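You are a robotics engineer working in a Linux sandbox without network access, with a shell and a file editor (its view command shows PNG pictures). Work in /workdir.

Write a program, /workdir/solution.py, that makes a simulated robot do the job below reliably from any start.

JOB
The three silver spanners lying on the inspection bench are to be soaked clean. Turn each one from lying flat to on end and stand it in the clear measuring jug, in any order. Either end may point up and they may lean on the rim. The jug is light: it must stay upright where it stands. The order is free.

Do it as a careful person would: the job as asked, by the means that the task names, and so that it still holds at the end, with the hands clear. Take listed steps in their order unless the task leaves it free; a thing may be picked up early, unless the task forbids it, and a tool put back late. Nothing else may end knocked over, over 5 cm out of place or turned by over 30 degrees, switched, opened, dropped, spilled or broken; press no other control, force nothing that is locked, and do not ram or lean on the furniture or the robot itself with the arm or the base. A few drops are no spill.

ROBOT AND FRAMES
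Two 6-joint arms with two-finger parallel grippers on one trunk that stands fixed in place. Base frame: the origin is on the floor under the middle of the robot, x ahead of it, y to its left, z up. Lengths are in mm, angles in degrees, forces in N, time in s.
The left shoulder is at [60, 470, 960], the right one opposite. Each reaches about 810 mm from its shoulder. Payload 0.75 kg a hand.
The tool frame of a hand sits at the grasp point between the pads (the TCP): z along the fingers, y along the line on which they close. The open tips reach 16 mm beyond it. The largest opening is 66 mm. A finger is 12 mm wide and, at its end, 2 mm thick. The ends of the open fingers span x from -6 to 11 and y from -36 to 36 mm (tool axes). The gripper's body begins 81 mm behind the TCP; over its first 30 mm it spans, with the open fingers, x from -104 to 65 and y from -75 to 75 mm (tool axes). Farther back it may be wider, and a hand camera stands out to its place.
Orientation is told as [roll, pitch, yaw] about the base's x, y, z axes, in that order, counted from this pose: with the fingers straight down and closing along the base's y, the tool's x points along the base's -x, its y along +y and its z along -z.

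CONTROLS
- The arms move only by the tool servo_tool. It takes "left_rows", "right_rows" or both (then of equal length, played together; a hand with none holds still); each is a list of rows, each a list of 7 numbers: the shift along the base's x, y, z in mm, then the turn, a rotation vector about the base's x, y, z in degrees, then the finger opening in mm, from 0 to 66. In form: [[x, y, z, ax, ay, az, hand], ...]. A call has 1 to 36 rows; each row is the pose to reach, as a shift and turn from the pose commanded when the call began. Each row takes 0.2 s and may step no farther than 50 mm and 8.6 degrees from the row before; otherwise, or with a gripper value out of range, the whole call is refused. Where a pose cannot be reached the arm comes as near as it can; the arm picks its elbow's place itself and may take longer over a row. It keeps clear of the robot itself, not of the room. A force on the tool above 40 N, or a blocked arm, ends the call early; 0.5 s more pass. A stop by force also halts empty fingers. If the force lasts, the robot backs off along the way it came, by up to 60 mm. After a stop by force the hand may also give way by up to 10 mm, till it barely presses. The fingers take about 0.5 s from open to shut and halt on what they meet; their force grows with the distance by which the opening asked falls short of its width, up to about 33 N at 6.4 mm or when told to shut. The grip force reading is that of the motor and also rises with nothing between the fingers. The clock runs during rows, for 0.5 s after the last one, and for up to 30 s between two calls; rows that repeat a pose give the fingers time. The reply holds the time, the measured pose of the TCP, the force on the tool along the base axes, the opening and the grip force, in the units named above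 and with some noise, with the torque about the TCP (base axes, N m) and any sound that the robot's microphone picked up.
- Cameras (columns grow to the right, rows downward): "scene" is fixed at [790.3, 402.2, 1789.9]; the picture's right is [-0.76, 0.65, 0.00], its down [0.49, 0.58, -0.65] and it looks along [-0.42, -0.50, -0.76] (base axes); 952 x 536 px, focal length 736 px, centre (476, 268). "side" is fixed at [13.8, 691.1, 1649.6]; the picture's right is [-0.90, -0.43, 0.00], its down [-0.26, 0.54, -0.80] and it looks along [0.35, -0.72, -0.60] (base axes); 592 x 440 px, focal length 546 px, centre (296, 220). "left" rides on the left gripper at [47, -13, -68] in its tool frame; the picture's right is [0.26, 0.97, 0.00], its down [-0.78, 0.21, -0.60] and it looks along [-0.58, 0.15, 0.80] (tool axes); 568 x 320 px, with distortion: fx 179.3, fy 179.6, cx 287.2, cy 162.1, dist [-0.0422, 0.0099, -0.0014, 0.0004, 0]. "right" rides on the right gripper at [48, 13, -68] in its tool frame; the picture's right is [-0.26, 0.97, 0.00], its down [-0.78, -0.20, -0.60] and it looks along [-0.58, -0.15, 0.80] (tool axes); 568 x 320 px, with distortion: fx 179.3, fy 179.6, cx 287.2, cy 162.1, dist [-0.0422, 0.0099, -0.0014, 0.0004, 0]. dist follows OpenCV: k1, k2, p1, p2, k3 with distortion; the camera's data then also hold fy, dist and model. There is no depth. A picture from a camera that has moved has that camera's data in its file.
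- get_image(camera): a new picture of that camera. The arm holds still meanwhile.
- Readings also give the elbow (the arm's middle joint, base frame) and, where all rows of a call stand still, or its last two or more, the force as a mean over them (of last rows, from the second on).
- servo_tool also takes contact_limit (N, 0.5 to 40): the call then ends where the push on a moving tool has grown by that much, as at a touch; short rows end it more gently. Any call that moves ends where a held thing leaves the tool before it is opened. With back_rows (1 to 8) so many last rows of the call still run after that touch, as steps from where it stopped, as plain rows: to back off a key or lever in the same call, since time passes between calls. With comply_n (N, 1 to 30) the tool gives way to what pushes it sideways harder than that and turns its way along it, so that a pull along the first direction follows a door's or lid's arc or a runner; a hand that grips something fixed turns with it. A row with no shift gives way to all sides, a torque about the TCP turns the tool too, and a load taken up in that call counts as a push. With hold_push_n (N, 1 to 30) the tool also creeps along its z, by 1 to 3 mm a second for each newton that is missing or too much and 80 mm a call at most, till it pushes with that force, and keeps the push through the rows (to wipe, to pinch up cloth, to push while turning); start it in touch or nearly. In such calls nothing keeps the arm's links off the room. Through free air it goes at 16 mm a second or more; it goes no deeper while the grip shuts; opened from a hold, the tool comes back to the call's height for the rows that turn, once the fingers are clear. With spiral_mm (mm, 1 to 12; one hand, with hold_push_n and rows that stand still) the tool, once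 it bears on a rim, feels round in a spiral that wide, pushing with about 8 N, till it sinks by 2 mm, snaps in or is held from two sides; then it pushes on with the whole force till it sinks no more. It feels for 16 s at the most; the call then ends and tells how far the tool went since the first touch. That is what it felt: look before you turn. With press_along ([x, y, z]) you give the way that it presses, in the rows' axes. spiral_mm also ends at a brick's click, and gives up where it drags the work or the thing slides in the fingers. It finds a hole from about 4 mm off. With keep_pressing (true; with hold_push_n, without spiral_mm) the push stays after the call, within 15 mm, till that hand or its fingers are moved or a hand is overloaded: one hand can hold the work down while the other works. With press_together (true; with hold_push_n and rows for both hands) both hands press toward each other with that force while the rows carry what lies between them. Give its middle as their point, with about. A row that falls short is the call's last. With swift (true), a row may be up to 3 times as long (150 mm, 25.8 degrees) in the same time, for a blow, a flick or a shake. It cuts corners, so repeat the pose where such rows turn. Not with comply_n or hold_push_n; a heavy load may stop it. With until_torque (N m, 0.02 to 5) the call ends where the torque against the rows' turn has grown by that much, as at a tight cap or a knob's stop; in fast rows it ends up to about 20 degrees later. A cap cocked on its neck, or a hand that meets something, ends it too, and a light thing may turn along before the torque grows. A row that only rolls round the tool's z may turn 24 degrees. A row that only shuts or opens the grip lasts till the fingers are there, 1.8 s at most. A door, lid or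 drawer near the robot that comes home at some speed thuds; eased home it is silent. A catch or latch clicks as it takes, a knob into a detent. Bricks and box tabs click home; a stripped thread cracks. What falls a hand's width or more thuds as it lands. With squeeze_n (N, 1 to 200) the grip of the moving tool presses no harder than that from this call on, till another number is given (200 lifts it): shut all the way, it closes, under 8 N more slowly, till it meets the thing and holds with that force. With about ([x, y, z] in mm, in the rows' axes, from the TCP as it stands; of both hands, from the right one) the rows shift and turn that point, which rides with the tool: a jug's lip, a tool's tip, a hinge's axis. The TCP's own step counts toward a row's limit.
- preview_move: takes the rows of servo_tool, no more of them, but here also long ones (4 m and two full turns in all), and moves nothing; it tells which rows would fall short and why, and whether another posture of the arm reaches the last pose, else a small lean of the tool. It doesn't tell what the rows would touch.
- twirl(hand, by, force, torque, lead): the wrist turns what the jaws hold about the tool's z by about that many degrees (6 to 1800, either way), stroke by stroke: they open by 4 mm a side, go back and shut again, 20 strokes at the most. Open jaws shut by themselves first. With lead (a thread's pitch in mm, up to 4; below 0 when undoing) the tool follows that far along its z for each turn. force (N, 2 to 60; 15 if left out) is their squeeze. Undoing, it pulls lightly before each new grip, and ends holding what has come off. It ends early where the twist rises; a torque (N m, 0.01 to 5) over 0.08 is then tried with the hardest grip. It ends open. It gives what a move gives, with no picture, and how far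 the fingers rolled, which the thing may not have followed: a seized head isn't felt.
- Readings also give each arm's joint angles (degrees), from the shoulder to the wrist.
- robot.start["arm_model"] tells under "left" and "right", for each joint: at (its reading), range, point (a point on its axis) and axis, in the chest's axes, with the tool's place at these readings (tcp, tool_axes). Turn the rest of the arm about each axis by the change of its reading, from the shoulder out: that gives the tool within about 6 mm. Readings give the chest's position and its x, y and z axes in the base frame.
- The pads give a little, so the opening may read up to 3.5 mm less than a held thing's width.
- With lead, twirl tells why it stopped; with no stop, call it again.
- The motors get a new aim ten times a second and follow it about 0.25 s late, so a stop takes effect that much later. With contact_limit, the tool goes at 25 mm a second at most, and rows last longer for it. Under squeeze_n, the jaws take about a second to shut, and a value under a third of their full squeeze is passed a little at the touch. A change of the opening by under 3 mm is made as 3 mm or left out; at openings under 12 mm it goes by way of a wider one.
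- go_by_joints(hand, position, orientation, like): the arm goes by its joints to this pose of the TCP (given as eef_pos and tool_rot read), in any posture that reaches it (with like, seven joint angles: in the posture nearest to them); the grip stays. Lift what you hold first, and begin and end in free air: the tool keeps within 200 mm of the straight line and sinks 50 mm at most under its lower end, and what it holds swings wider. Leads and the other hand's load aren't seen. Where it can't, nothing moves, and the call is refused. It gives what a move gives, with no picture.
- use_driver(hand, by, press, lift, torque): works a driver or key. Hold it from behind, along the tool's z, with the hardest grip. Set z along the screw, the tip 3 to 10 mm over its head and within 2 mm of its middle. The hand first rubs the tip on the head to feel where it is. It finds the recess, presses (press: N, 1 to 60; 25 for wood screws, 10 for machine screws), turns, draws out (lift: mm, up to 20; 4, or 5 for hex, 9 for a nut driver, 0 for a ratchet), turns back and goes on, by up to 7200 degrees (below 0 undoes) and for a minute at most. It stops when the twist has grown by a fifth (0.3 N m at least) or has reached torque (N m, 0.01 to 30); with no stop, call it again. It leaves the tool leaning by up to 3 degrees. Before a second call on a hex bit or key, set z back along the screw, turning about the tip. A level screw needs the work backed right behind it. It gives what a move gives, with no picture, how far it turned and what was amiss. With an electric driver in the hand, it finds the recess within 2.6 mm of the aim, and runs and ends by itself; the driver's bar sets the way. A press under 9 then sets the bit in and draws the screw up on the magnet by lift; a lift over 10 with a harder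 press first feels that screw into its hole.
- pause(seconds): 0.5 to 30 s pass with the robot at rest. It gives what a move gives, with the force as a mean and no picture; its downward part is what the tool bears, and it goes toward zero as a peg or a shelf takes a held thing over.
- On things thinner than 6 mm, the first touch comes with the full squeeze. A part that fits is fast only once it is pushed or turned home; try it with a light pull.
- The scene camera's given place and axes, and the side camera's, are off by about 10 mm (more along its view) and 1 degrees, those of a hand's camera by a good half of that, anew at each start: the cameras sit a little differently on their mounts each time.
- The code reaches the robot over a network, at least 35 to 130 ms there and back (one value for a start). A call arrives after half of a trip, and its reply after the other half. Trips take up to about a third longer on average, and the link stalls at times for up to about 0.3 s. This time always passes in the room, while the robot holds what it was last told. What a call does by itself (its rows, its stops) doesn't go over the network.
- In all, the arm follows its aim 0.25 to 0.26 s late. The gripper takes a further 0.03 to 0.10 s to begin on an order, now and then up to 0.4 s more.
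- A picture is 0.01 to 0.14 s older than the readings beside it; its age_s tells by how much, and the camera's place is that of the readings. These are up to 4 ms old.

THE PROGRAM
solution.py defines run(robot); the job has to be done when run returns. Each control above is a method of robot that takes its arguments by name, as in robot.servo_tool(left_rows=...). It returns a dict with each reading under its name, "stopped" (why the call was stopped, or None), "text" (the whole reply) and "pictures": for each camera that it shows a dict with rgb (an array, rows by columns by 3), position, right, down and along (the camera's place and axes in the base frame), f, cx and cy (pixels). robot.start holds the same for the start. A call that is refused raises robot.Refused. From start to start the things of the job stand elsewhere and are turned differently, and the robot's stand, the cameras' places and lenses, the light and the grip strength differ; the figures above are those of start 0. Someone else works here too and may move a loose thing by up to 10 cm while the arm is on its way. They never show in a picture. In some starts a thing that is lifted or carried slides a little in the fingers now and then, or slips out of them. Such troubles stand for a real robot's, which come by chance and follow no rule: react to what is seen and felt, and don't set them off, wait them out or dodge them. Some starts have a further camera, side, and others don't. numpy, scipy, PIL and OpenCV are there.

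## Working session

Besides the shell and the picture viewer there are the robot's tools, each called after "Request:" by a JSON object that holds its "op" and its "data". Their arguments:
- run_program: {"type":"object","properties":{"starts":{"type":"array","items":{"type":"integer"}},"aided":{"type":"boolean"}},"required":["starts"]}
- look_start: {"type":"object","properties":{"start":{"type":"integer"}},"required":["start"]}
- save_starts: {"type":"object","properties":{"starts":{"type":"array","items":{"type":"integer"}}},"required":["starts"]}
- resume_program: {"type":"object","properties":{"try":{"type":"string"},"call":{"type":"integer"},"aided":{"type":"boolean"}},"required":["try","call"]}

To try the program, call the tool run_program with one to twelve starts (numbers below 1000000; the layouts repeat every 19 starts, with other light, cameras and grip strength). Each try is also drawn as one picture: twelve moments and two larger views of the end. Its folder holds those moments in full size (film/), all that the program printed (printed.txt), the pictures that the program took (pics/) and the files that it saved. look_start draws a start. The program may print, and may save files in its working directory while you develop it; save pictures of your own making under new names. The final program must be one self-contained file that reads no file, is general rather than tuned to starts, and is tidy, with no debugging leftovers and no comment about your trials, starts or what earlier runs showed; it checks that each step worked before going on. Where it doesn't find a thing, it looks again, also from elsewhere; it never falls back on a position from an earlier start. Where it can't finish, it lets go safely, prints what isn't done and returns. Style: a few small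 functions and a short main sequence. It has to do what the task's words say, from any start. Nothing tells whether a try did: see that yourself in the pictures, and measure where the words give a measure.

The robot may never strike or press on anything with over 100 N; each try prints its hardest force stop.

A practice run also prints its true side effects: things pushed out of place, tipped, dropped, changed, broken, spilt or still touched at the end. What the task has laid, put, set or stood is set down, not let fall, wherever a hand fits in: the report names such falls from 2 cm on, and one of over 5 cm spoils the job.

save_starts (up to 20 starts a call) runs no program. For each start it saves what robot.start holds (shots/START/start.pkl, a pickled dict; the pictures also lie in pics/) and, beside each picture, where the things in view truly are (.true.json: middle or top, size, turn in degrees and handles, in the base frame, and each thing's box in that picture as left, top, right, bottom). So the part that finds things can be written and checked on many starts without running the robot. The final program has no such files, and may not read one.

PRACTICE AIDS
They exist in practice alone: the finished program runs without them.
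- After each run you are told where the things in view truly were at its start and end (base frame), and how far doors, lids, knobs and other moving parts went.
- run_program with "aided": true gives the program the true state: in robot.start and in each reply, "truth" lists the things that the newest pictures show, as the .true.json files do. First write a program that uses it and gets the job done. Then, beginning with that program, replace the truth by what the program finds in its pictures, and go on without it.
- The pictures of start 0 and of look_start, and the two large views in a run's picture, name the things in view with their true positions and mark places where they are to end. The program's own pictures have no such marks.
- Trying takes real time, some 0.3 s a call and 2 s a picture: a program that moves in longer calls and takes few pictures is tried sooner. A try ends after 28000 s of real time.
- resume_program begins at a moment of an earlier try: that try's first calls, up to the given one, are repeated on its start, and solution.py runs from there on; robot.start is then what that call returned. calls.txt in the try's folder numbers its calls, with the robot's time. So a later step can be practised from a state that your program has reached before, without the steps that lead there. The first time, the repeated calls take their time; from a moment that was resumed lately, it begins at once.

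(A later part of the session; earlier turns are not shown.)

```bash
cd /workdir && wc -l src/*.py && cat src/a_geometry.py
```

```text
  133 src/a_geometry.py
  279 src/b_vision.py
  298 src/c_plan.py
  429 src/d_act.py
 1139 total
"""Stands three spanners on end in a measuring jug.

Lengths are in mm and angles in degrees; poses are 4 x 4 matrices in the base frame.
A spanner's x points to its fork. A grip is the tool's pose in the frame of a spanner.
"""
from collections import Counter
from itertools import permutations, product

import cv2
import numpy as np
from numpy.linalg import inv, norm
from scipy.spatial.transform import Rotation

BENCH = 860.0
WORK_AREA = np.array([[150, -600], [800, 600]])
LENGTHS = {13: 175.0, 17: 202.0, 19: 216.0}
JUG_HEIGHT, JUG_FLOOR = 145.0, 4.0
JUG_FOOT, JUG_RIM, JUG_SPOUT = 50.0, 59.0, 70.0
PRESS_GREEN = 9.0
PRESS_BODY = [((-55, -125, 0), (55, 100, 22)), ((-30, 10, 22), (30, 80, 170)), ((-30, -100, 170), (30, 80, 240))]
PRESS_ROOM = [((-60, -135, 0), (60, 135, 22)), ((-50, -110, 0), (50, 110, 330)), ((-70, -45, 0), (70, 45, 455))]

SHOULDERS = {"left": np.array([60.0, 470, 960]), "right": np.array([60.0, -470, 960])}
LINK, WRIST_TO_TCP = 303.0, 200.0
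HAND_BODY = [((-15, -75, -108), (19, 75, -81)), ((-25, -25, -200), (25, 25, -81)),
             ((44, -24, -87), (65, 24, -67)), ((-106, -21, -142), (-58, 21, -102))]
FINGERTIP = (4, 0, 16)
FINGER_SHADOW = np.array([(7, 0, 16), (-4, 0, 16), (-26, 0, -80), (15, 36, -38), (15, 66, -48), (-30, 120, -70)])
OPEN, WIDEST = 42.0, 66.0
# Where the spanners stand, seen from the shoulder: the foot's place (ahead, left), the way they lean and how far.
SLOTS = [(-11, 12, 24, 18), (-13, -15, -22, 18), (-30, 0, 0, 23)]
# How far the left and the right arm swing inward, one survey after the other, while something is missing.
LOOKOUTS = [(-15, -15), (30, -15), (-15, 30), (60, -15), (-15, 60), (10, 10)]
STEPS, KNOCKS = 60, 5


# ---------------------------------------------------------------- geometry

def vec(x=0, y=0, z=0):
    return np.stack(np.broadcast_arrays(x, y, z), -1).astype(float)


def heading(angle):
    return vec(np.cos(np.radians(angle)), np.sin(np.radians(angle)))


def bearing(v):
    return np.degrees(np.arctan2(v[..., 1], v[..., 0]))


def unit(v):
    return v / norm(v, axis=-1, keepdims=True)


def excess(value, limit, step):
    return (np.maximum(value - limit, 0) / step) ** 2


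def frame(shift=(0, 0, 0), turn=(0, 0, 0)):
    """Poses from shifts and rotation vectors."""
    shift, turn = np.broadcast_arrays(np.asarray(shift, float), np.radians(turn))
    pose = np.zeros(shift.shape[:-1] + (4, 4))
    pose[..., :3, :3] = Rotation.from_rotvec(turn.reshape(-1, 3).copy()).as_matrix().reshape(shift.shape + (3,))
    pose[..., :3, 3], pose[..., 3, 3] = shift, 1
    return pose


def spot(pose):
    return pose[..., :3, 3]


def turn_between(first, second):
    return Rotation.from_matrix(second[:3, :3] @ first[:3, :3].T).as_rotvec(degrees=True)


def raised(pose, height):
    return frame(vec(z=height)) @ pose


def flat(pose, height):
    """The pose laid flat at a height over the bench, with the same side up."""
    return frame((*pose[:2, 3], BENCH + height), vec(z=bearing(pose[:3, 0]))) @ frame(turn=vec(180 * (pose[2, 2] < 0)))


def on_end(size, end, foot, up, facing):
    """Spanners with the fork (end 1) or the ring (end -1) toward up, the other end at foot and their z toward facing."""
    x = unit(up) * end
    y = unit(np.cross(heading(facing), x))
    poses = frame(foot + unit(up) * LENGTHS[size] / 2)
    poses[..., :3, :3] = np.stack([x, y, np.cross(x, y)], -1)
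    return poses


def at_rest(size, end, foot, leaning, facing):
    """Spanners that stand on the jug's floor and lean on its rim, as shifts from the jug."""
    along = np.sum(foot * heading(leaning), -1, keepdims=True)
    to_rim = np.sqrt(abs(along ** 2 + (JUG_RIM - 6) ** 2 - np.sum(foot ** 2, -1, keepdims=True))) - along
    return on_end(size, end, foot + vec(z=JUG_FLOOR), heading(leaning) * to_rim + vec(z=JUG_HEIGHT - JUG_FLOOR), facing)


def foot_of(size, pose):
    return spot(pose) - pose[..., :3, 0] * np.sign(pose[..., 2, :1]) * LENGTHS[size] / 2


def about(point, turn):
    return frame(point, turn) @ frame(-point)


def place(pose, points):
    return points @ np.swapaxes(pose[..., :3, :3], -1, -2) + pose[..., None, :3, 3]


def grid(*axes):
    return np.stack(np.meshgrid(*axes, indexing="ij"), -1).reshape(-1, len(axes))


def fill(boxes, step):
    """Points throughout boxes that are given by their lowest and highest corners."""
    return np.concatenate([grid(*(np.linspace(a, b, int((b - a) / step) + 2) for a, b in zip(*box))) for box in boxes])


def search(score, spread, rounds, count=300):
    """Narrows a random cloud of parameters down on the best score(parameters, round)."""
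    rng = np.random.default_rng(0)
    cloud = rng.normal(size=(count * 6, len(spread)))
    for stage in rounds:
        value = score(cloud * spread, stage)
        best = cloud[np.argsort(-value)[:count // 10]]
        a, b, c = best[rng.integers(len(best), size=(3, count))]
        cloud = np.r_[best, a + (b - c) * rng.uniform(0.1, 0.7, (count, 1)) + rng.normal(size=a.shape) * 0.02 * stage]
    return best[0] * spread, value.max()
```

```bash
cd /workdir && cat src/b_vision.py
```

```text
# ---------------------------------------------------------------- seeing

def strokes(points, step):
    """Cuts a polyline into short pieces of equal length."""
    points = np.asarray(points, float)
    run = np.r_[0, np.cumsum(norm(np.diff(points, axis=0), axis=1))]
    cuts = np.linspace(0, run[-1], max(2, round(run[-1] / step) + 1))
    line = np.stack([np.interp(cuts, run, column) for column in points.T], 1)
    return np.stack([line[:-1], line[1:]], 1)


def arc(centre, radius, first=0, last=360):
    return centre + radius * heading(np.linspace(first, last, 60))


def spanner_outline(size):
    """The edges of shank, ring and fork, each running with the metal on its left."""
    half, ring, head = LENGTHS[size] / 2, 0.7 * size + 1.4, 1.16 * size
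    along = np.linspace(2 * ring - half, half - 2.1 * size, 8)
    width = size * np.array([0.45, 0.45, 0.46, 0.46, 0.47, 0.49, 0.54, 0.67])
    shank = [strokes(vec(along, -side * width)[::side], 7) for side in (1, -1)]
    slot = size * vec([0.9, -0.26, -0.53, -0.26, 0.9], [-0.52, -0.52, 0, 0.52, 0.52])
    fork = np.r_[arc((0, 0, 0), head, -130, -39), slot, arc((0, 0, 0), head, 39, 130)]
    return [np.concatenate(shank), strokes(arc((ring - half, 0, 0), ring, 40, 320), 4),
            strokes(place(frame((half - 1.05 * size, 0.16 * size, 0), (0, 0, 16)), fork), 4)]


def silhouette(size, eye):
    """The outline as seen from a point so near that the spanner's thickness shows."""
    parts = []
    for part, thickness in zip(spanner_outline(size), (0.18, 0.64, 0.4)):
        inward = np.cross(vec(z=1), part[:, 1] - part[:, 0])
        face = np.sign(np.sum(inward * (eye - part[:, 0]), 1) * eye[2])
        parts.append(part + vec(z=face * size * thickness / 2)[:, None])
    return parts


def jug_outline(eye):
    """Rim, foot and flanks of the jug as seen from a point in its own frame."""
    slant = (JUG_FOOT + (JUG_RIM - JUG_FOOT) * eye[2] / JUG_HEIGHT) / norm(eye[:2])
    sides = heading(bearing(eye) + np.degrees(np.arccos(min(slant, 0.95))) * np.array([1, -1]))
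    flanks = [strokes([side * JUG_FOOT, side * JUG_RIM + vec(z=JUG_HEIGHT)], 7) for side in sides]
    return [strokes(arc((0, 0, JUG_HEIGHT), JUG_RIM), 7), strokes(arc((0, 0, 2), JUG_FOOT), 7), np.concatenate(flanks)]


class View:
    """A picture with its camera, ready for matching outlines against its edges."""

    def __init__(self, picture):
        self.lens, self.rgb, self.blurred = picture, np.uint8(picture["rgb"]), {}
        self.focal = np.array([picture["f"], picture.get("fy", picture["f"])])
        self.centre = np.array([picture["cx"], picture["cy"]]) - 0.5
        self.dist = np.array(picture.get("dist", np.zeros(5)), float)
        self.pose = frame(picture["position"])
        self.pose[:3, :3] = np.c_[picture["right"], picture["down"], picture["along"]]
        self.grey = cv2.GaussianBlur(self.rgb.astype(np.float32).mean(2), (0, 0), 0.6)
        red, green, blue = cv2.split(cv2.GaussianBlur(self.rgb.astype(np.float32), (0, 0), 0.9))
        self.green = (2 * green - red - blue) / (red + green + blue + 60) / 0.012
        self.colour = np.dstack([np.log(self.grey + 8) / 0.2, self.green])
        self.clear, self.pivot = np.ones(self.grey.shape, np.uint8), spot(self.pose)
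        gx, gy = cv2.Scharr(self.grey, -1, 1, 0) / 32, cv2.Scharr(self.grey, -1, 0, 1) / 32
        power = gx * gx + gy * gy
        self.edges = np.dstack([gy * gy - gx * gx, -2 * gx * gy]) / (power + 8 * np.percentile(power, 30) + 0.3)[..., None]

    def project(self, poses, points):
        """Columns and rows of the points at each pose."""
        x, y, z = np.moveaxis(np.float32(inv(self.pose) @ poses)[..., :3, :] @ np.float32(np.c_[points, np.ones(len(points))].T), -2, 0)
        x, y = np.where(z > 5, x, 1e3) / np.maximum(z, 5), y / np.maximum(z, 5)
        k1, k2, p1, p2, _, fx, fy, cx, cy = np.float32([*self.dist, *self.focal, *self.centre])
        r = np.minimum(x * x + y * y, 6)
        bulge = 1 + k1 * r + k2 * r * r + 2 * p1 * y + 2 * p2 * x
        return cx + fx * (x * bulge + p2 * r), cy + fy * (y * bulge + p1 * r)

    def hide(self, pose, points):
        """Leaves out what lies behind a convex body."""
        ahead = points[place(inv(self.pose) @ pose, points)[:, 2] > 6]
        if len(ahead):
            cv2.fillConvexPoly(self.clear, cv2.convexHull(np.int32(np.stack(self.project(pose, ahead), 1))), 0)
            self.edges, self.blurred = self.edges * cv2.erode(self.clear, None, iterations=2)[..., None], {}

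    def shows(self, poses, points):
        return cv2.remap(self.clear, *self.project(poses.reshape(-1, 4, 4), points), cv2.INTER_NEAREST) > 0

    def on_bench(self, pixels):
        """Where the pixels lie if they show something as high as a lying spanner."""
        flat = cv2.undistortPoints((pixels.reshape(-1, 1, 2) - self.centre) / self.focal, np.eye(3), self.dist)
        rays = vec(*flat[:, 0].T, 1) @ self.pose[:3, :3].T
        return spot(self.pose) + rays * (BENCH + 6 - self.pose[2, 3]) / np.minimum(rays[:, 2:], -0.01)

    def contrast(self, poses, parts):
        """For each pose and part: how well steel inside the outline stands out from the pale green bench."""
        pieces = np.concatenate(parts)
        inward = unit(np.cross(vec(z=1), pieces[:, 1] - pieces[:, 0]))
        inside, outside = (cv2.remap(self.colour, *self.project(poses, pieces.mean(1) + step * inward), cv2.INTER_LINEAR)
                           for step in (2.5, -6))
        ground = np.median(outside[:, ::5], axis=1, keepdims=True)
        ground = ground + np.clip(outside - ground, -2, 0) * (0.7, 0)
        inside, outside = inside - ground, outside - ground
        steel = np.clip(0.6 - np.mean(np.tanh(inside[..., 1]), 1, keepdims=True), 0, 1) * (ground[:, :1, 1] < PRESS_GREEN)
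        fit = np.exp(-outside[..., 0] ** 2 - outside[..., 1] ** 2) - np.exp(-inside[..., 0] ** 2 - inside[..., 1] ** 2)
        return by_part(fit, parts) * steel

    def match(self, poses, parts, blur):
        """For each pose and part: how well the picture's edges run along the outline."""
        if blur not in self.blurred:
            self.blurred[blur] = cv2.GaussianBlur(self.edges, (0, 0), blur) - 0.7 * cv2.GaussianBlur(self.edges, (0, 0), 3 * blur)
        u, v = self.project(poses, np.concatenate(parts).swapaxes(0, 1).reshape(-1, 3))
        (u, next_u), (v, next_v) = np.hsplit(u, 2), np.hsplit(v, 2)
        du, dv = next_u - u, next_v - v
        seen = cv2.remap(self.blurred[blur], u + du / 2, v + dv / 2, cv2.INTER_LINEAR)
        return by_part((seen[..., 0] * (du * du - dv * dv) + seen[..., 1] * 2 * du * dv) / (du * du + dv * dv + 1e-6), parts)


def by_part(fit, parts):
    return np.stack([piece.mean(1) for piece in np.hsplit(fit, np.cumsum([len(part) for part in parts])[:-1])], 1)


def all_parts(fits, strict=0.5):
    """A score for a whole outline; the stricter, the more it counts that every part is seen."""
    return (1 - strict) * fits.mean(1) + strict * fits.min(1)


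def best_apart(poses, score, count, gap):
    """The best of many poses, no two of them nearer than the gap."""
    value = np.concatenate([score(batch) for batch in np.array_split(poses, len(poses) // 4000 + 1)])
    for _ in range(count):
        if value.max() > 0:
            best = poses[value.argmax()]
            value[norm(spot(poses) - spot(best), axis=1) < gap] = 0
            yield best


def find_spanners(view):
    """Things that look like lying spanners, as (score, length, pose), the best first."""
    outline = spanner_outline(17)

    def varied(pose, along, across, yaw, length):
        varied = pose @ frame(vec(along, across), vec(z=yaw))
        varied[..., :3, :3] *= abs(length[:, None, None] / LENGTHS[17]) ** np.array([1, 1.7, 1])
        return varied

    def likeness(poses, blur):
        return all_parts(view.contrast(poses, outline) + view.match(poses, outline, blur))

    lines = cv2.createLineSegmentDetector().detect(np.uint8(view.grey))[0]
    ends = view.on_bench(np.zeros(4) if lines is None else lines).reshape(-1, 2, 3)
    seeds = [frame((a + b) / 2, vec(z=bearing(b - a))) for a, b in ends
             if 40 < norm(b - a) < 220 and np.all((a[:2] > WORK_AREA[0]) & (a[:2] < WORK_AREA[1]))]
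    if not seeds:
        return []
    seeds = varied(np.array(seeds)[:, None], *grid(np.arange(-49, 50, 7), (-7, 0, 7), (0, 180), (175, 195, 215)).T)
    found = []
    for seed in best_apart(seeds.reshape(-1, 4, 4), lambda poses: view.contrast(poses, outline).mean(1), 8, 30):
        length, start = norm(seed[:3, 0]) * LENGTHS[17], frame(spot(seed), vec(z=bearing(seed[:3, 0])))
        for side in start @ frame(turn=[(0, 0, 0), (180, 0, 0), (0, 180, 0), (0, 0, 180)]):
            x, score = search(lambda x, blur: likeness(varied(side, *(x + (0, 0, 0, length)).T), blur), (6, 2, 2, 12), (2, 2, 1, 1, 1), 100)
            pose, span = side @ frame(vec(*x[:2]), vec(z=x[2])), length + x[3]
            whole = view.shows(pose, vec([-span / 2 - 25, span / 2 + 25])).all()
            if score > (0.6 if whole else 0.8) and 155 < span < 250:
                found.append((score, span, pose))
    found.sort(key=lambda item: -item[0])
    return [item for i, item in enumerate(found) if not any(overlap(item[2], other[2]) for other in found[:i])]


def overlap(first, second):
    """Whether two poses are those of one and the same spanner."""
    between = inv(first) @ second
    return abs(between[0, 3]) < 150 and abs(between[1, 3]) < 20 and abs(between[0, 0]) > 0.97


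def find_jug(view, area=WORK_AREA):
    """The place within the area that looks most like the jug, as (score, pose)."""
    places = grid(*(np.arange(a, b, 4) for a, b in area.T), [BENCH])
    to_eye = spot(view.pose) - places
    outline = jug_outline(vec(np.median(norm(to_eye[:, :2], axis=1)), 0, to_eye[0, 2]))
    seeds = best_apart(frame(places, vec(z=bearing(to_eye))), lambda poses: all_parts(view.match(poses, outline, 2)), 8, 20)
    return best_of(fit_jug(view, seed, 10, 2) for seed in seeds)


def fit_jug(view, jug, shift, tilt):
    outline = jug_outline(spot(inv(jug) @ view.pose))
    return fit(view, jug, outline, (shift, shift, 5, tilt, tilt, 0), (4, 3, 3, 2, 2, 1.5, 1.5, 1, 1, 1))


def fit_lying(view, size, pose):
    return fit(view, pose, spanner_outline(size), (12, 12, 4, 2, 2.5, 4), (4, 3, 3, 2, 2, 1.5, 1.5, 1.5), lying=True)


def fit_held(view, size, pose):
    outline = silhouette(size, spot(inv(pose) @ view.pose))
    return fit(view, pose, outline, (7, 1, 2, 1, 5, 1.5), (8, 6, 6, 4, 4, 4, 3, 3, 3, 2, 2, 2, 2), strict=0, count=500)


def fit_astride(view, size, pose):
    """Fits the shank and the nearer head of a spanner that lies between the open fingers."""
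    eye = spot(inv(pose) @ view.pose)
    shank, ring, fork = silhouette(size, eye)
    blurs = (8, 6, 6, 4, 4, 3, 3, 2, 2, 2, 1.5, 1.5, 1, 1, 1)
    return fit(view, pose, [shank, fork if eye[0] > 0 else ring], (7, 6, 3, 1, 3, 3), blurs, strict=0.9, count=500)


def fit_standing(view, size, pose, jug):
    """Fits a spanner that leans in the jug, where its foot may have slid; gives (score, shift from the jug)."""
    end, outline, spread = np.sign(pose[2, 0]), spanner_outline(size), np.array([16, 16, 16, 20])
    foot = foot_of(size, pose) * (1, 1, 0)

    def varied(x, y, swing, twist):
        return at_rest(size, end, foot + vec(x, y), bearing(end * pose[:3, 0]) + swing, bearing(pose[:3, 2]) + swing + twist)

    def score(x, blur):
        doubt = 0.005 / blur * np.sum((x / spread) ** 2, 1) + excess(norm(foot[:2] + x[:, :2], axis=1), JUG_FOOT - 6, 20)
        return view.match(jug @ varied(*x.T), outline, blur).mean(1) - doubt

    x, value = search(score, spread, (3, 2, 2, 1.5, 1.5, 1, 1, 1), 500)
    return value, varied(*x)


def fit(view, pose, outline, spread, blurs, lying=False, strict=0.5, count=300):
    """Shifts and turns an outline near a pose till its parts in view lie on the picture's edges; gives (score, pose)."""
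    shown = [view.shows(pose, part[:, 0])[0] for part in outline]
    outline = [part[pieces] for part, pieces in zip(outline, shown) if pieces.mean() > 0.25]
    if not outline:
        return 0, pose
    pivot = spot(inv(pose) @ frame(view.pivot))

    def varied(x):
        return pose @ frame(x[..., :3] - np.cross(np.radians(x[..., 3:]), pivot) * (0, 0, 1), x[..., 3:])

    def score(x, blur):
        poses, doubt = varied(x), np.sum((x / np.maximum(spread, 1e-9)) ** 2, 1)
        if lying:
            return all_parts(view.match(poses, outline, blur) + view.contrast(poses, outline)) - 0.015 * doubt
        return all_parts(view.match(poses, outline, blur), strict) - 0.005 / blur * doubt

    x, value = search(score, spread, blurs, count)
    return value * np.concatenate(shown).mean() ** 0.5, varied(x)


def find_press(views):
    """The pose of the green press, which towers over everything else near the spanners, or None."""
    votes = [np.float32(np.where(view.green > PRESS_GREEN, 1, -0.7 * (view.grey > 70)))[::4, ::4].copy() for view in views]
    body, corners = fill(PRESS_BODY, 60), fill(PRESS_BODY, 1000)

    def on_green(poses):
        return sum(cv2.remap(vote, *np.divide(view.project(poses, body), 4), cv2.INTER_LINEAR).mean(1) for view, vote in zip(views, votes))

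    def covered(poses):
        total = np.zeros(len(poses))
        for view, vote in zip(views, votes):
            for i, boxes in enumerate(np.int32(np.dstack(view.project(poses, corners)) / 4 + 0.5).reshape(len(poses), -1, 8, 2)):
                mask = np.zeros(vote.shape, np.uint8)
                for box in boxes[abs(boxes).max((1, 2)) < 500]:
                    cv2.fillConvexPoly(mask, cv2.convexHull(box), 1)
                total[i] += vote[mask > 0].sum() / (np.sum(vote > 0) + 300)
        return total

    def refined(seed):
        x, score = search(lambda x, _: covered(seed @ frame(x * (1, 1, 0), x * (0, 0, 1))), (60, 60, 30), (2, 2, 1, 1, 1, 1), 200)
        return score, seed @ frame(x * (1, 1, 0), x * (0, 0, 1))

    x, y, yaw = grid(*(np.arange(a, b, 25) for a, b in WORK_AREA.T), np.arange(0, 360, 45)).T
    seeds = best_apart(frame(vec(x, y, BENCH), vec(z=yaw)), on_green, 1, 0)
    return best_of(refined(seed @ frame(turn=vec(z=yaw))) for seed in seeds for yaw in (0, 90, 180, 270))[1]


def find_mount(view, tool, opening):
    """Where the hand camera truly sits on the tool, from where it sees the fingertips; gives (score, pose)."""
    edges = [vec([12, 7, -3, -13], side * (opening / 2 + np.array([5.5, 0, 0, 1.2])), [-4, 16, 16, -24]) for side in (1, -1)]
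    outline = [strokes(edge[i:i + 2], 2) for edge in edges for i in range(3)]
    shifts = grid(np.arange(-21, 22, 1.5), np.arange(-21, 22, 1.5), np.arange(-39, 40, 2)) @ view.pose[:3, :3].T
    seeds = best_apart(frame(shifts) @ tool, lambda poses: all_parts(view.match(poses, outline, 2)), 4, 5)
    score, fingers = best_of(fit(view, seed, outline, (2, 2, 2, 0.4, 0.4, 0.4), (1.5, 1, 1, 1, 1)) for seed in [tool, *seeds])
    return score, inv(fingers) @ view.pose


def best_of(results):
    return max(results, key=lambda result: result[0], default=(0, None))
```

```bash
cd /workdir && cat src/c_plan.py
```

```text
# ---------------------------------------------------------------- planning

def euler(order, *angles):
    return Rotation.from_euler(order, np.stack(angles, -1), degrees=True)


def elbow_bend(reach):
    return np.degrees(np.arccos(np.minimum(reach / (2 * LINK), 1)))


def posture(hand, tool):
    """The wrist's distance, bearing and angle from the vertical, seen from the shoulder, and its three joint angles."""
    wrist = spot(tool) - WRIST_TO_TCP * tool[..., :3, 2] - SHOULDERS[hand]
    reach, pan, slope = norm(wrist, axis=-1), bearing(wrist), np.degrees(np.arccos(unit(wrist)[..., 2]))
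    turn = euler("ZY", pan, slope + elbow_bend(reach)).inv() * Rotation.from_matrix(tool[..., :3, :3])
    return np.concatenate([vec(reach, pan, slope), turn.as_euler("ZYZ", degrees=True)], -1)


def tool_at(hand, postures):
    reach, pan, slope, *joints = postures.T
    turn = euler("ZY", pan, slope + elbow_bend(reach)) * euler("ZYZ", *joints)
    wrist = SHOULDERS[hand] + euler("ZY", pan, slope).apply(vec(z=reach))
    return frame(wrist, turn.as_rotvec(degrees=True)) @ frame(vec(z=WRIST_TO_TCP))


def lifted(hand, tool, height):
    """The tool raised as by the shoulder alone, which keeps it in reach."""
    out = (spot(tool) - SHOULDERS[hand]) * (1, 1, 0)
    return raised(about(spot(tool), np.degrees(np.cross(out, vec(z=height)) / np.sum(out ** 2, -1, keepdims=True))) @ tool, height)


def strain(hand, tools):
    """A cost that grows near full stretch, joint limits and a straight wrist."""
    reach, _, slope, roll, bend, twist = posture(hand, tools).T
    return (excess(reach, 540, 15) + excess(reach, 577, 2.5) + excess(230, reach, 15)
            + excess(10, slope, 0.5) + excess(slope - elbow_bend(reach), 72, 3)
            + excess(abs(roll), 145, 8) + excess(abs(twist), 150, 8) + excess(20, bend, 4) + excess(bend, 112, 4))


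def hand_points(opening):
    fingers = [((low, -opening / 2 - thick, back), (high, opening / 2 + thick, front)) for low, high, thick, back, front in
               ((-4, 9, 3, 0, 16), (-12, 17, 11, -25, -8), (-22, 25, 28, -81, -40))]
    return fill(fingers + HAND_BODY, 16)


def spanner_boxes(size):
    half, ring, head, shank = LENGTHS[size] / 2, 0.7 * size + 1.4, 1.14 * size, 0.55 * size
    return [((-half, -ring, -5), (2 * ring - half, ring, 5)), ((-half, -shank, -3), (half, shank, 3)),
            ((half - 1.8 * head, -head, -4), (half, head, 4))]


class World:
    """What is known of the bench. Standing spanners are kept by their shift from the jug."""

    def __init__(self):
        self.jug, self.press = frame(), None
        self.lying, self.standing, self.places, self.snags, self.bumps = {}, {}, [], [], []
        self.jug_lost, self.dropped, self.tries = True, set(), Counter()
        self.surveys = self.regrips = self.knocks = 0

    def missing(self):
        """The parts of the job that are not known to be done."""
        sizes = [size for size in LENGTHS if size in self.lying or size in self.dropped or size not in self.standing]
        return [f"standing the {size} mm spanner in the jug" for size in sizes] + ["finding the jug upright"] * self.jug_lost

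    def room(self, points, but=None):
        """The distance from each point to the nearest thing other than the given spanner."""
        things = [(pose, spanner_boxes(size)) for size, pose in self.lying.items() if size != but]
        things += [(self.jug @ pose, spanner_boxes(size)) for size, pose in self.standing.items()]
        things += [] if self.press is None else [(self.press, PRESS_ROOM)]
        x, y, z = np.moveaxis(points - spot(self.jug), -1, 0)
        inner, outer = (np.interp(z, (0, 125, JUG_HEIGHT), (JUG_FOOT, JUG_RIM - 1, top)) for top in (JUG_RIM, JUG_SPOUT))
        room = np.hypot(np.hypot(x, y) - np.clip(np.hypot(x, y), inner, outer), np.maximum(z - JUG_HEIGHT, 0)) - 1
        for pose, boxes in things:
            local = np.float32(np.moveaxis(place(inv(pose), points), -1, 0)).copy()
            for box in boxes:
                room = np.minimum(room, np.sqrt(sum((axis - np.clip(axis, a, b)) ** 2 for axis, a, b in zip(local, *box))))
        return room

    def gap(self, size, poses):
        """How near the spanner comes to anything else at each pose."""
        return self.room(place(poses, fill(spanner_boxes(size), 12)), size).min(-1)

    def cost(self, hand, tools, but=None):
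        return strain(hand, tools) + self.crowding(hand, tools, OPEN, but)

    def crowding(self, hand, tools, opening, but=None):
        """A cost that grows as hand and forearm come near things, or near where they were stopped."""
        points = hand_points(opening)
        wanted = np.minimum(4 + 0.2 * (FINGERTIP[2] - points[:, 2]), 22)
        reach, pan, slope = posture(hand, tools).T[:3]
        elbow = SHOULDERS[hand] + euler("ZY", pan, slope - elbow_bend(reach)).apply(vec(z=LINK))
        forearm = np.linspace(elbow, spot(tools @ frame(vec(z=-WRIST_TO_TCP))), 12, axis=1)
        room, arm_room = self.room(place(tools, points), but), self.room(forearm).min(1)
        return (excess(wanted, room, wanted / 5).max(1) + excess(3, room, 1).sum(1) + excess(60, arm_room, 10)
                + excess(25, arm_room, 2) + sum(excess(60, norm(spot(tools) - bump, axis=1), 15) for bump in self.bumps))


def grip_pose(end, offset, lean, skew=0, side=0):
    """The tool in the frame of a lying spanner; it leans toward the end that will point up (0: fork, 180: ring)."""
    return (frame(turn=vec(z=end)) @ frame(vec(offset, 0, -6), vec(z=skew)) @ frame(turn=vec(side))
            @ frame(turn=vec(y=lean)) @ frame(turn=vec(180)) @ frame(-vec(*FINGERTIP)))


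def squared(grip):
    """The grip with the shank flat against the pads and midway between them."""
    turn = np.degrees(np.cross(grip[:3, 1], vec(y=np.sign(grip[1, 1]))))
    return frame(vec(y=-grip[1, 3])) @ about(spot(grip), turn) @ grip


def face_up(spanner):
    return frame(spot(spanner), vec(z=bearing(spanner[:3, 0])))


def way_in(size, grip, foot, leaning, lean, facing):
    """The spanner's poses, as shifts from the jug: from upright over the rim down to the floor, and last at rest on the rim."""
    entry, slant = foot * 0.5 - 8 * heading(facing), heading(leaning) * np.tan(np.radians(lean))[..., None]
    end, facing = np.sign(grip[0, 0]), facing + 180 * (grip[2, 2] < 0)
    stations = (entry, 175, 0), (entry, 120, 0.2), (entry, 70, 0.6), (foot, 30, 0.85), (foot, JUG_FLOOR, 1)
    way = [on_end(size, end, low + vec(z=height), vec(z=1) + share * slant, facing) for low, height, share in stations]
    return way + [at_rest(size, end, foot, leaning, facing)]


def footing(world, size, poses):
    """A cost that grows as the lower head comes near the jug's wall, or down on a thick ring or where it was held up before."""
    feet, half_width = foot_of(size, poses) - spot(world.jug), spanner_boxes(size)[0 if poses[0, 2, 0] > 0 else 2][1][1]
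    cost = sum(excess(norm(feet + side * poses[:, :3, 1], axis=1), JUG_FOOT - 10, 2) for side in (half_width, -half_width))
    for other, pose in [item for item in world.standing.items() if item[0] != size and item[1][2, 0] > 0] + world.snags:
        ahead, aside, _ = place(inv(frame(foot_of(other, pose), vec(z=bearing(pose[:3, 0] * pose[2, 0])))), feet).T
        cost += excess(1, np.hypot(np.minimum(ahead, 0) / 19, aside / 33), 0.17)
    return cost


def plan_stand(world, hand, size, grip, now=None):
    """The best way to stand a spanner that is held with this grip, as (cost, way in).

    It leans well away from the hand, so that it cannot topple back, and stops short of the rim, which would rock the jug.
    """
    fan = bearing(spot(world.jug) - SHOULDERS[hand])
    slot, spread = np.r_[SLOTS[len(world.standing.keys() - {size})], 0], np.array([10, 14, 13, 3, 14])

    def way(x):
        ahead, left, leaning, lean, twist = (slot + x).T
        foot = ahead[..., None] * heading(fan) + left[..., None] * heading(fan + 90)
        return way_in(size, grip, foot, fan + leaning, lean, fan + leaning + twist)

    def score(x, _):
        entry, _, half, low, final, _ = (world.jug @ poses for poses in way(x))
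        cost = 0.5 * np.sum((x / spread) ** 2, 1) + excess(18, slot[3] + x[:, 3], 1) + footing(world, size, final)
        cost += np.max([strain(hand, poses @ grip) for poses in (entry, half, final)], 0)
        if now is not None:
            cost += excess(abs(posture(hand, final @ grip)[:, 5] - posture(hand, now)[5]), 90, 30)
        good = np.argsort(cost)[:120]
        tight = [world.gap(size, poses[good]) for poses in (half, low, final)]
        cost[good] += (world.crowding(hand, final[good] @ grip, size + 14, size)
                       + excess(9, tight[0], 4) + excess(9, tight[1], 4) + excess(8, tight[2], 3) - 1e6)
        return -cost - 1e6

    x, value = search(score, spread, (3, 2, 1, 1), 120)
    return -value, way(x)


def plan_drags(world, hand, size):
    """Yields (cost, grip, goal) for shifting a spanner to where another has lain. Fingers set askew turn it as they shut."""
    spanner = face_up(world.lying[size])
    kinds = grid([0, 180], [0, 18, 38], [0, 20, 32, 44], [0, -12, 12, -24, 24], [0, -6, 6])
    grips = grip_pose(*kinds.T)
    turns = about(spot(grips @ frame(FINGERTIP)), vec(z=kinds[:, 3]))
    costs = (world.cost(hand, spanner @ grips, size) + np.sum((kinds[:, 1:] / (30, 50, 15, 5)) ** 2, 1)
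             + excess(min(world.gap(size, spanner), 18), world.gap(size, spanner @ turns), 1.5))
    best = costs.argmin()
    for former, share in product(world.places, (0, 0.3)):
        goal = frame(share * (spot(spanner) - spot(former))) @ former
        cost = costs[best] + world.cost(hand, goal @ grips[best, None], size) + excess(12, world.gap(size, goal @ turns[best]), 1)
        yield cost + 2 + norm(spot(goal) - spot(spanner)) / 60, grips[best], goal @ turns[best]


def plan_pick(world, hands):
    """The next move, as (hand, size, grip, goal). With a goal, the spanner is first to be laid there, where it is easier to take.

    The shortest goes first if it can, as the fingers reach deepest into the jug for it.
    """
    options = []
    sizes = sorted(world.lying, key=lambda size: (world.tries[size] // 4, size))
    for (place_in_line, hand), (rank, size) in product(enumerate(hands), enumerate(sizes)):
        spanner, near = face_up(world.lying[size]), 52 - 1.8 * size
        end, offset, lean = np.r_[grid([0], [near], range(-4, 38, 8)), grid([180], [near + 3, 38, 46], range(-4, 38, 8))].T
        grips = grip_pose(end, offset, lean)
        liking = 3 * place_in_line + 20 * rank + ((lean - 8) / 20) ** 4 + (offset - near) * (1 + 4 * world.regrips) / 15
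        options += [(cost, hand, size, grip, grip, None) for cost, grip in zip(liking + world.cost(hand, spanner @ grips, size), grips)]
        for drag_cost, drag, goal in plan_drags(world, hand, size):
            costs = liking + drag_cost + world.cost(hand, goal @ grips, size)
            options += [(cost, hand, size, grip, drag, goal) for cost, grip in zip(costs, grips)]
    best, choice, stand_costs = np.inf, None, {}
    for cost, hand, size, grip, first_grip, goal in sorted(options, key=lambda option: option[0]):
        key = hand, size, grip.tobytes()
        if key not in stand_costs and cost + 1 < best and len(stand_costs) < 24:
            stand_costs[key] = plan_stand(world, hand, size, grip)[0]
            if cost + stand_costs[key] < best:
                best, choice = cost + stand_costs[key], (hand, size, first_grip, goal)
    return choice


def unseen(arm, tools, pose, outline, off=15):
    """For each tool pose, the share of an outline that the hand camera would miss, if the thing lay a little off."""
    points = (np.concatenate(outline)[::3, :1] + grid([-off, off], [-off, off], [0])).reshape(-1, 3)
    view = arm.view if arm.held else arm.empty_view
    return 1 - view.shows(view.pose @ inv(tools @ arm.mount) @ pose, points).mean(1)


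def over_spanner(world, size, grip, skews, heights):
    """Tool poses over a lying spanner, and how unlike the grip each is turned."""
    offset, lean, skew, side, height = grid([30, 60, 90], range(-20, 41, 10), skews, range(-30, 31, 15), heights).T
    grips = grip_pose(180 * (grip[0, 0] < 0), offset, lean, skew, side)
    grips = grips @ frame(vec(z=height / grips[:, 2, 2]))
    return face_up(world.lying[size]) @ grips, np.sum((grips - grip)[:, :3, :3] ** 2, (1, 2))


def plan_high_looks(world, arm, size, grip):
    """Tool poses from which the spanner is seen with plenty of bench around it, and the jug too."""
    tools, unlike = over_spanner(world, size, grip, [0, -20, 20, -50, 50, -80, 80], [160, 190, 230, 270])
    cost = sum(25 * unseen(arm, tools, world.lying[size], spanner_outline(size), off) for off in (15, 50))
    cost += 10 * unseen(arm, tools, world.jug, jug_outline(vec(999))) + unlike + 9 * np.sum(tools[:, :2, 2] ** 2, 1)
    return cheapest(world, arm.hand, tools, cost)


def plan_near_looks(world, arm, size, grip):
    """Tool poses much like the grip, so that the arm errs the same way, from which the whole spanner is seen."""
    tools, unlike = over_spanner(world, size, grip, [0, -20, 20], [45, 65, 90])
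    cost = 40 * unseen(arm, tools, world.lying[size], spanner_outline(size)) + 8 * unlike + 9 * np.sum(tools[:, :2, 2] ** 2, 1)
    return cheapest(world, arm.hand, tools, cost + norm(spot(tools - face_up(world.lying[size]) @ grip), axis=1) / 30)


def cheapest(world, hand, tools, cost):
    """Yields the cheapest of the tool poses, then up to two more in free air that lie well away from those before."""
    cost = cost + strain(hand, tools)
    for count in range(3):
        good = np.argsort(cost)[:250]
        crowding = world.crowding(hand, tools[good], WIDEST)
        best = np.argmin(cost[good] + crowding)
        if count == 0 or crowding[best] < 20:
            yield tools[good[best]]
        cost += excess(150, norm(spot(tools) - spot(tools[good[best]]), axis=1), 20)


def exposure(world, arm, tools):
    """A cost that grows as a load is carried high, or away from the middle of the things on the bench and so toward its edges."""
    if not arm.held:
        return np.zeros(len(tools))
    middle = np.mean([spot(pose) for pose in (world.jug, world.press, *world.places) if pose is not None], 0)
    away = spot(tools @ inv(arm.grip)) - middle
    return excess(norm(away[:, :2], axis=1), 30, 40) + excess(away[:, 2], 220, 80)


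def plan_jug_looks(world, arm, tool):
    """Places over the bench for the tool, turned much as it is, from which the jug is seen past fingers and load."""
    back, aside, height, dip, swing = grid(range(0, 241, 30), range(-180, 181, 30), range(210, 361, 30), [0, 10, 20], [0, -15, 15]).T
    ahead = bearing(tool[:3, 2])
    places = place(frame(spot(world.jug), vec(z=ahead)), vec(-back, aside, height))
    tools = frame(places, vec(z=swing)) @ frame(turn=dip[:, None] * heading(ahead + 90)) @ frame(-spot(tool)) @ tool
    hidden = unseen(arm, tools, world.jug, jug_outline(vec(999)))
    cost = 20 * hidden + 50 * hidden ** 2 + norm(vec(back, aside, height - 180), axis=1) / 40 + (dip + abs(swing)) / 15
    cost += excess(70, world.room(place(tools, arm.load())).min(1), 8) + exposure(world, arm, tools)
    return cheapest(world, arm.hand, tools, cost)


def arched_route(arm, goal, arch, count):
    """Tool poses that lead to the goal joint by joint, bulging out, left and up. A load goes by the straight way instead."""
    first, last = posture(arm.hand, np.array([arm.tool, goal]))
    time = np.linspace(0, np.pi, count)[:, None]
    share, bulge = (1 - np.cos(time)) / 2, np.sin(time) * arch
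    postures = first + share * (last - first)
    postures[:, :3] += bulge / (1, 8, -8)
    line = spot(arm.tool) + share * (spot(goal) - spot(arm.tool)) + place(frame(turn=vec(z=last[1])), bulge)
    for _ in range(12 if arm.held else 0):
        tools = tool_at(arm.hand, postures)
        postures[:, :3] = posture(arm.hand, frame((line - spot(tools)) / 2) @ tools)[:, :3]
    return tool_at(arm.hand, postures)


def plan_route(world, arm, goal):
    """The route that best keeps arm and load clear of things, and a load low over the bench, or None."""

    def cost(arch):
        tools = arched_route(arm, goal, arch, 20)
        points = place(tools, np.r_[arm.load(), fill(HAND_BODY, 1000)])
        room = np.minimum(world.room(points), points[..., 2] - BENCH).min(1)
        wanted = np.min([room[end] + norm(points - points[end], axis=2).max(1) / 3 for end in (0, -1)], 0)
        costs = world.cost(arm.hand, tools) + excess(np.minimum(wanted, 70), room, 10) + excess(np.minimum(wanted, 40), room, 3)
        exposed = exposure(world, arm, tools)
        return costs.mean() + costs.max() / 4 + exposed.mean() + exposed.max() + np.sum((arch / 250) ** 2)

    arches = np.r_[grid([0, -60, -130], [0, -80, 80], [0, 40, 70, 110, 180]), grid([0, -60], [-200, 200], [0, 70])]
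    tools = arched_route(arm, goal, min(arches, key=cost), 201)
    crowding = world.crowding(arm.hand, tools[::8], OPEN)
    return tools if crowding.max() < 150 + 2 * crowding[0] else None
```

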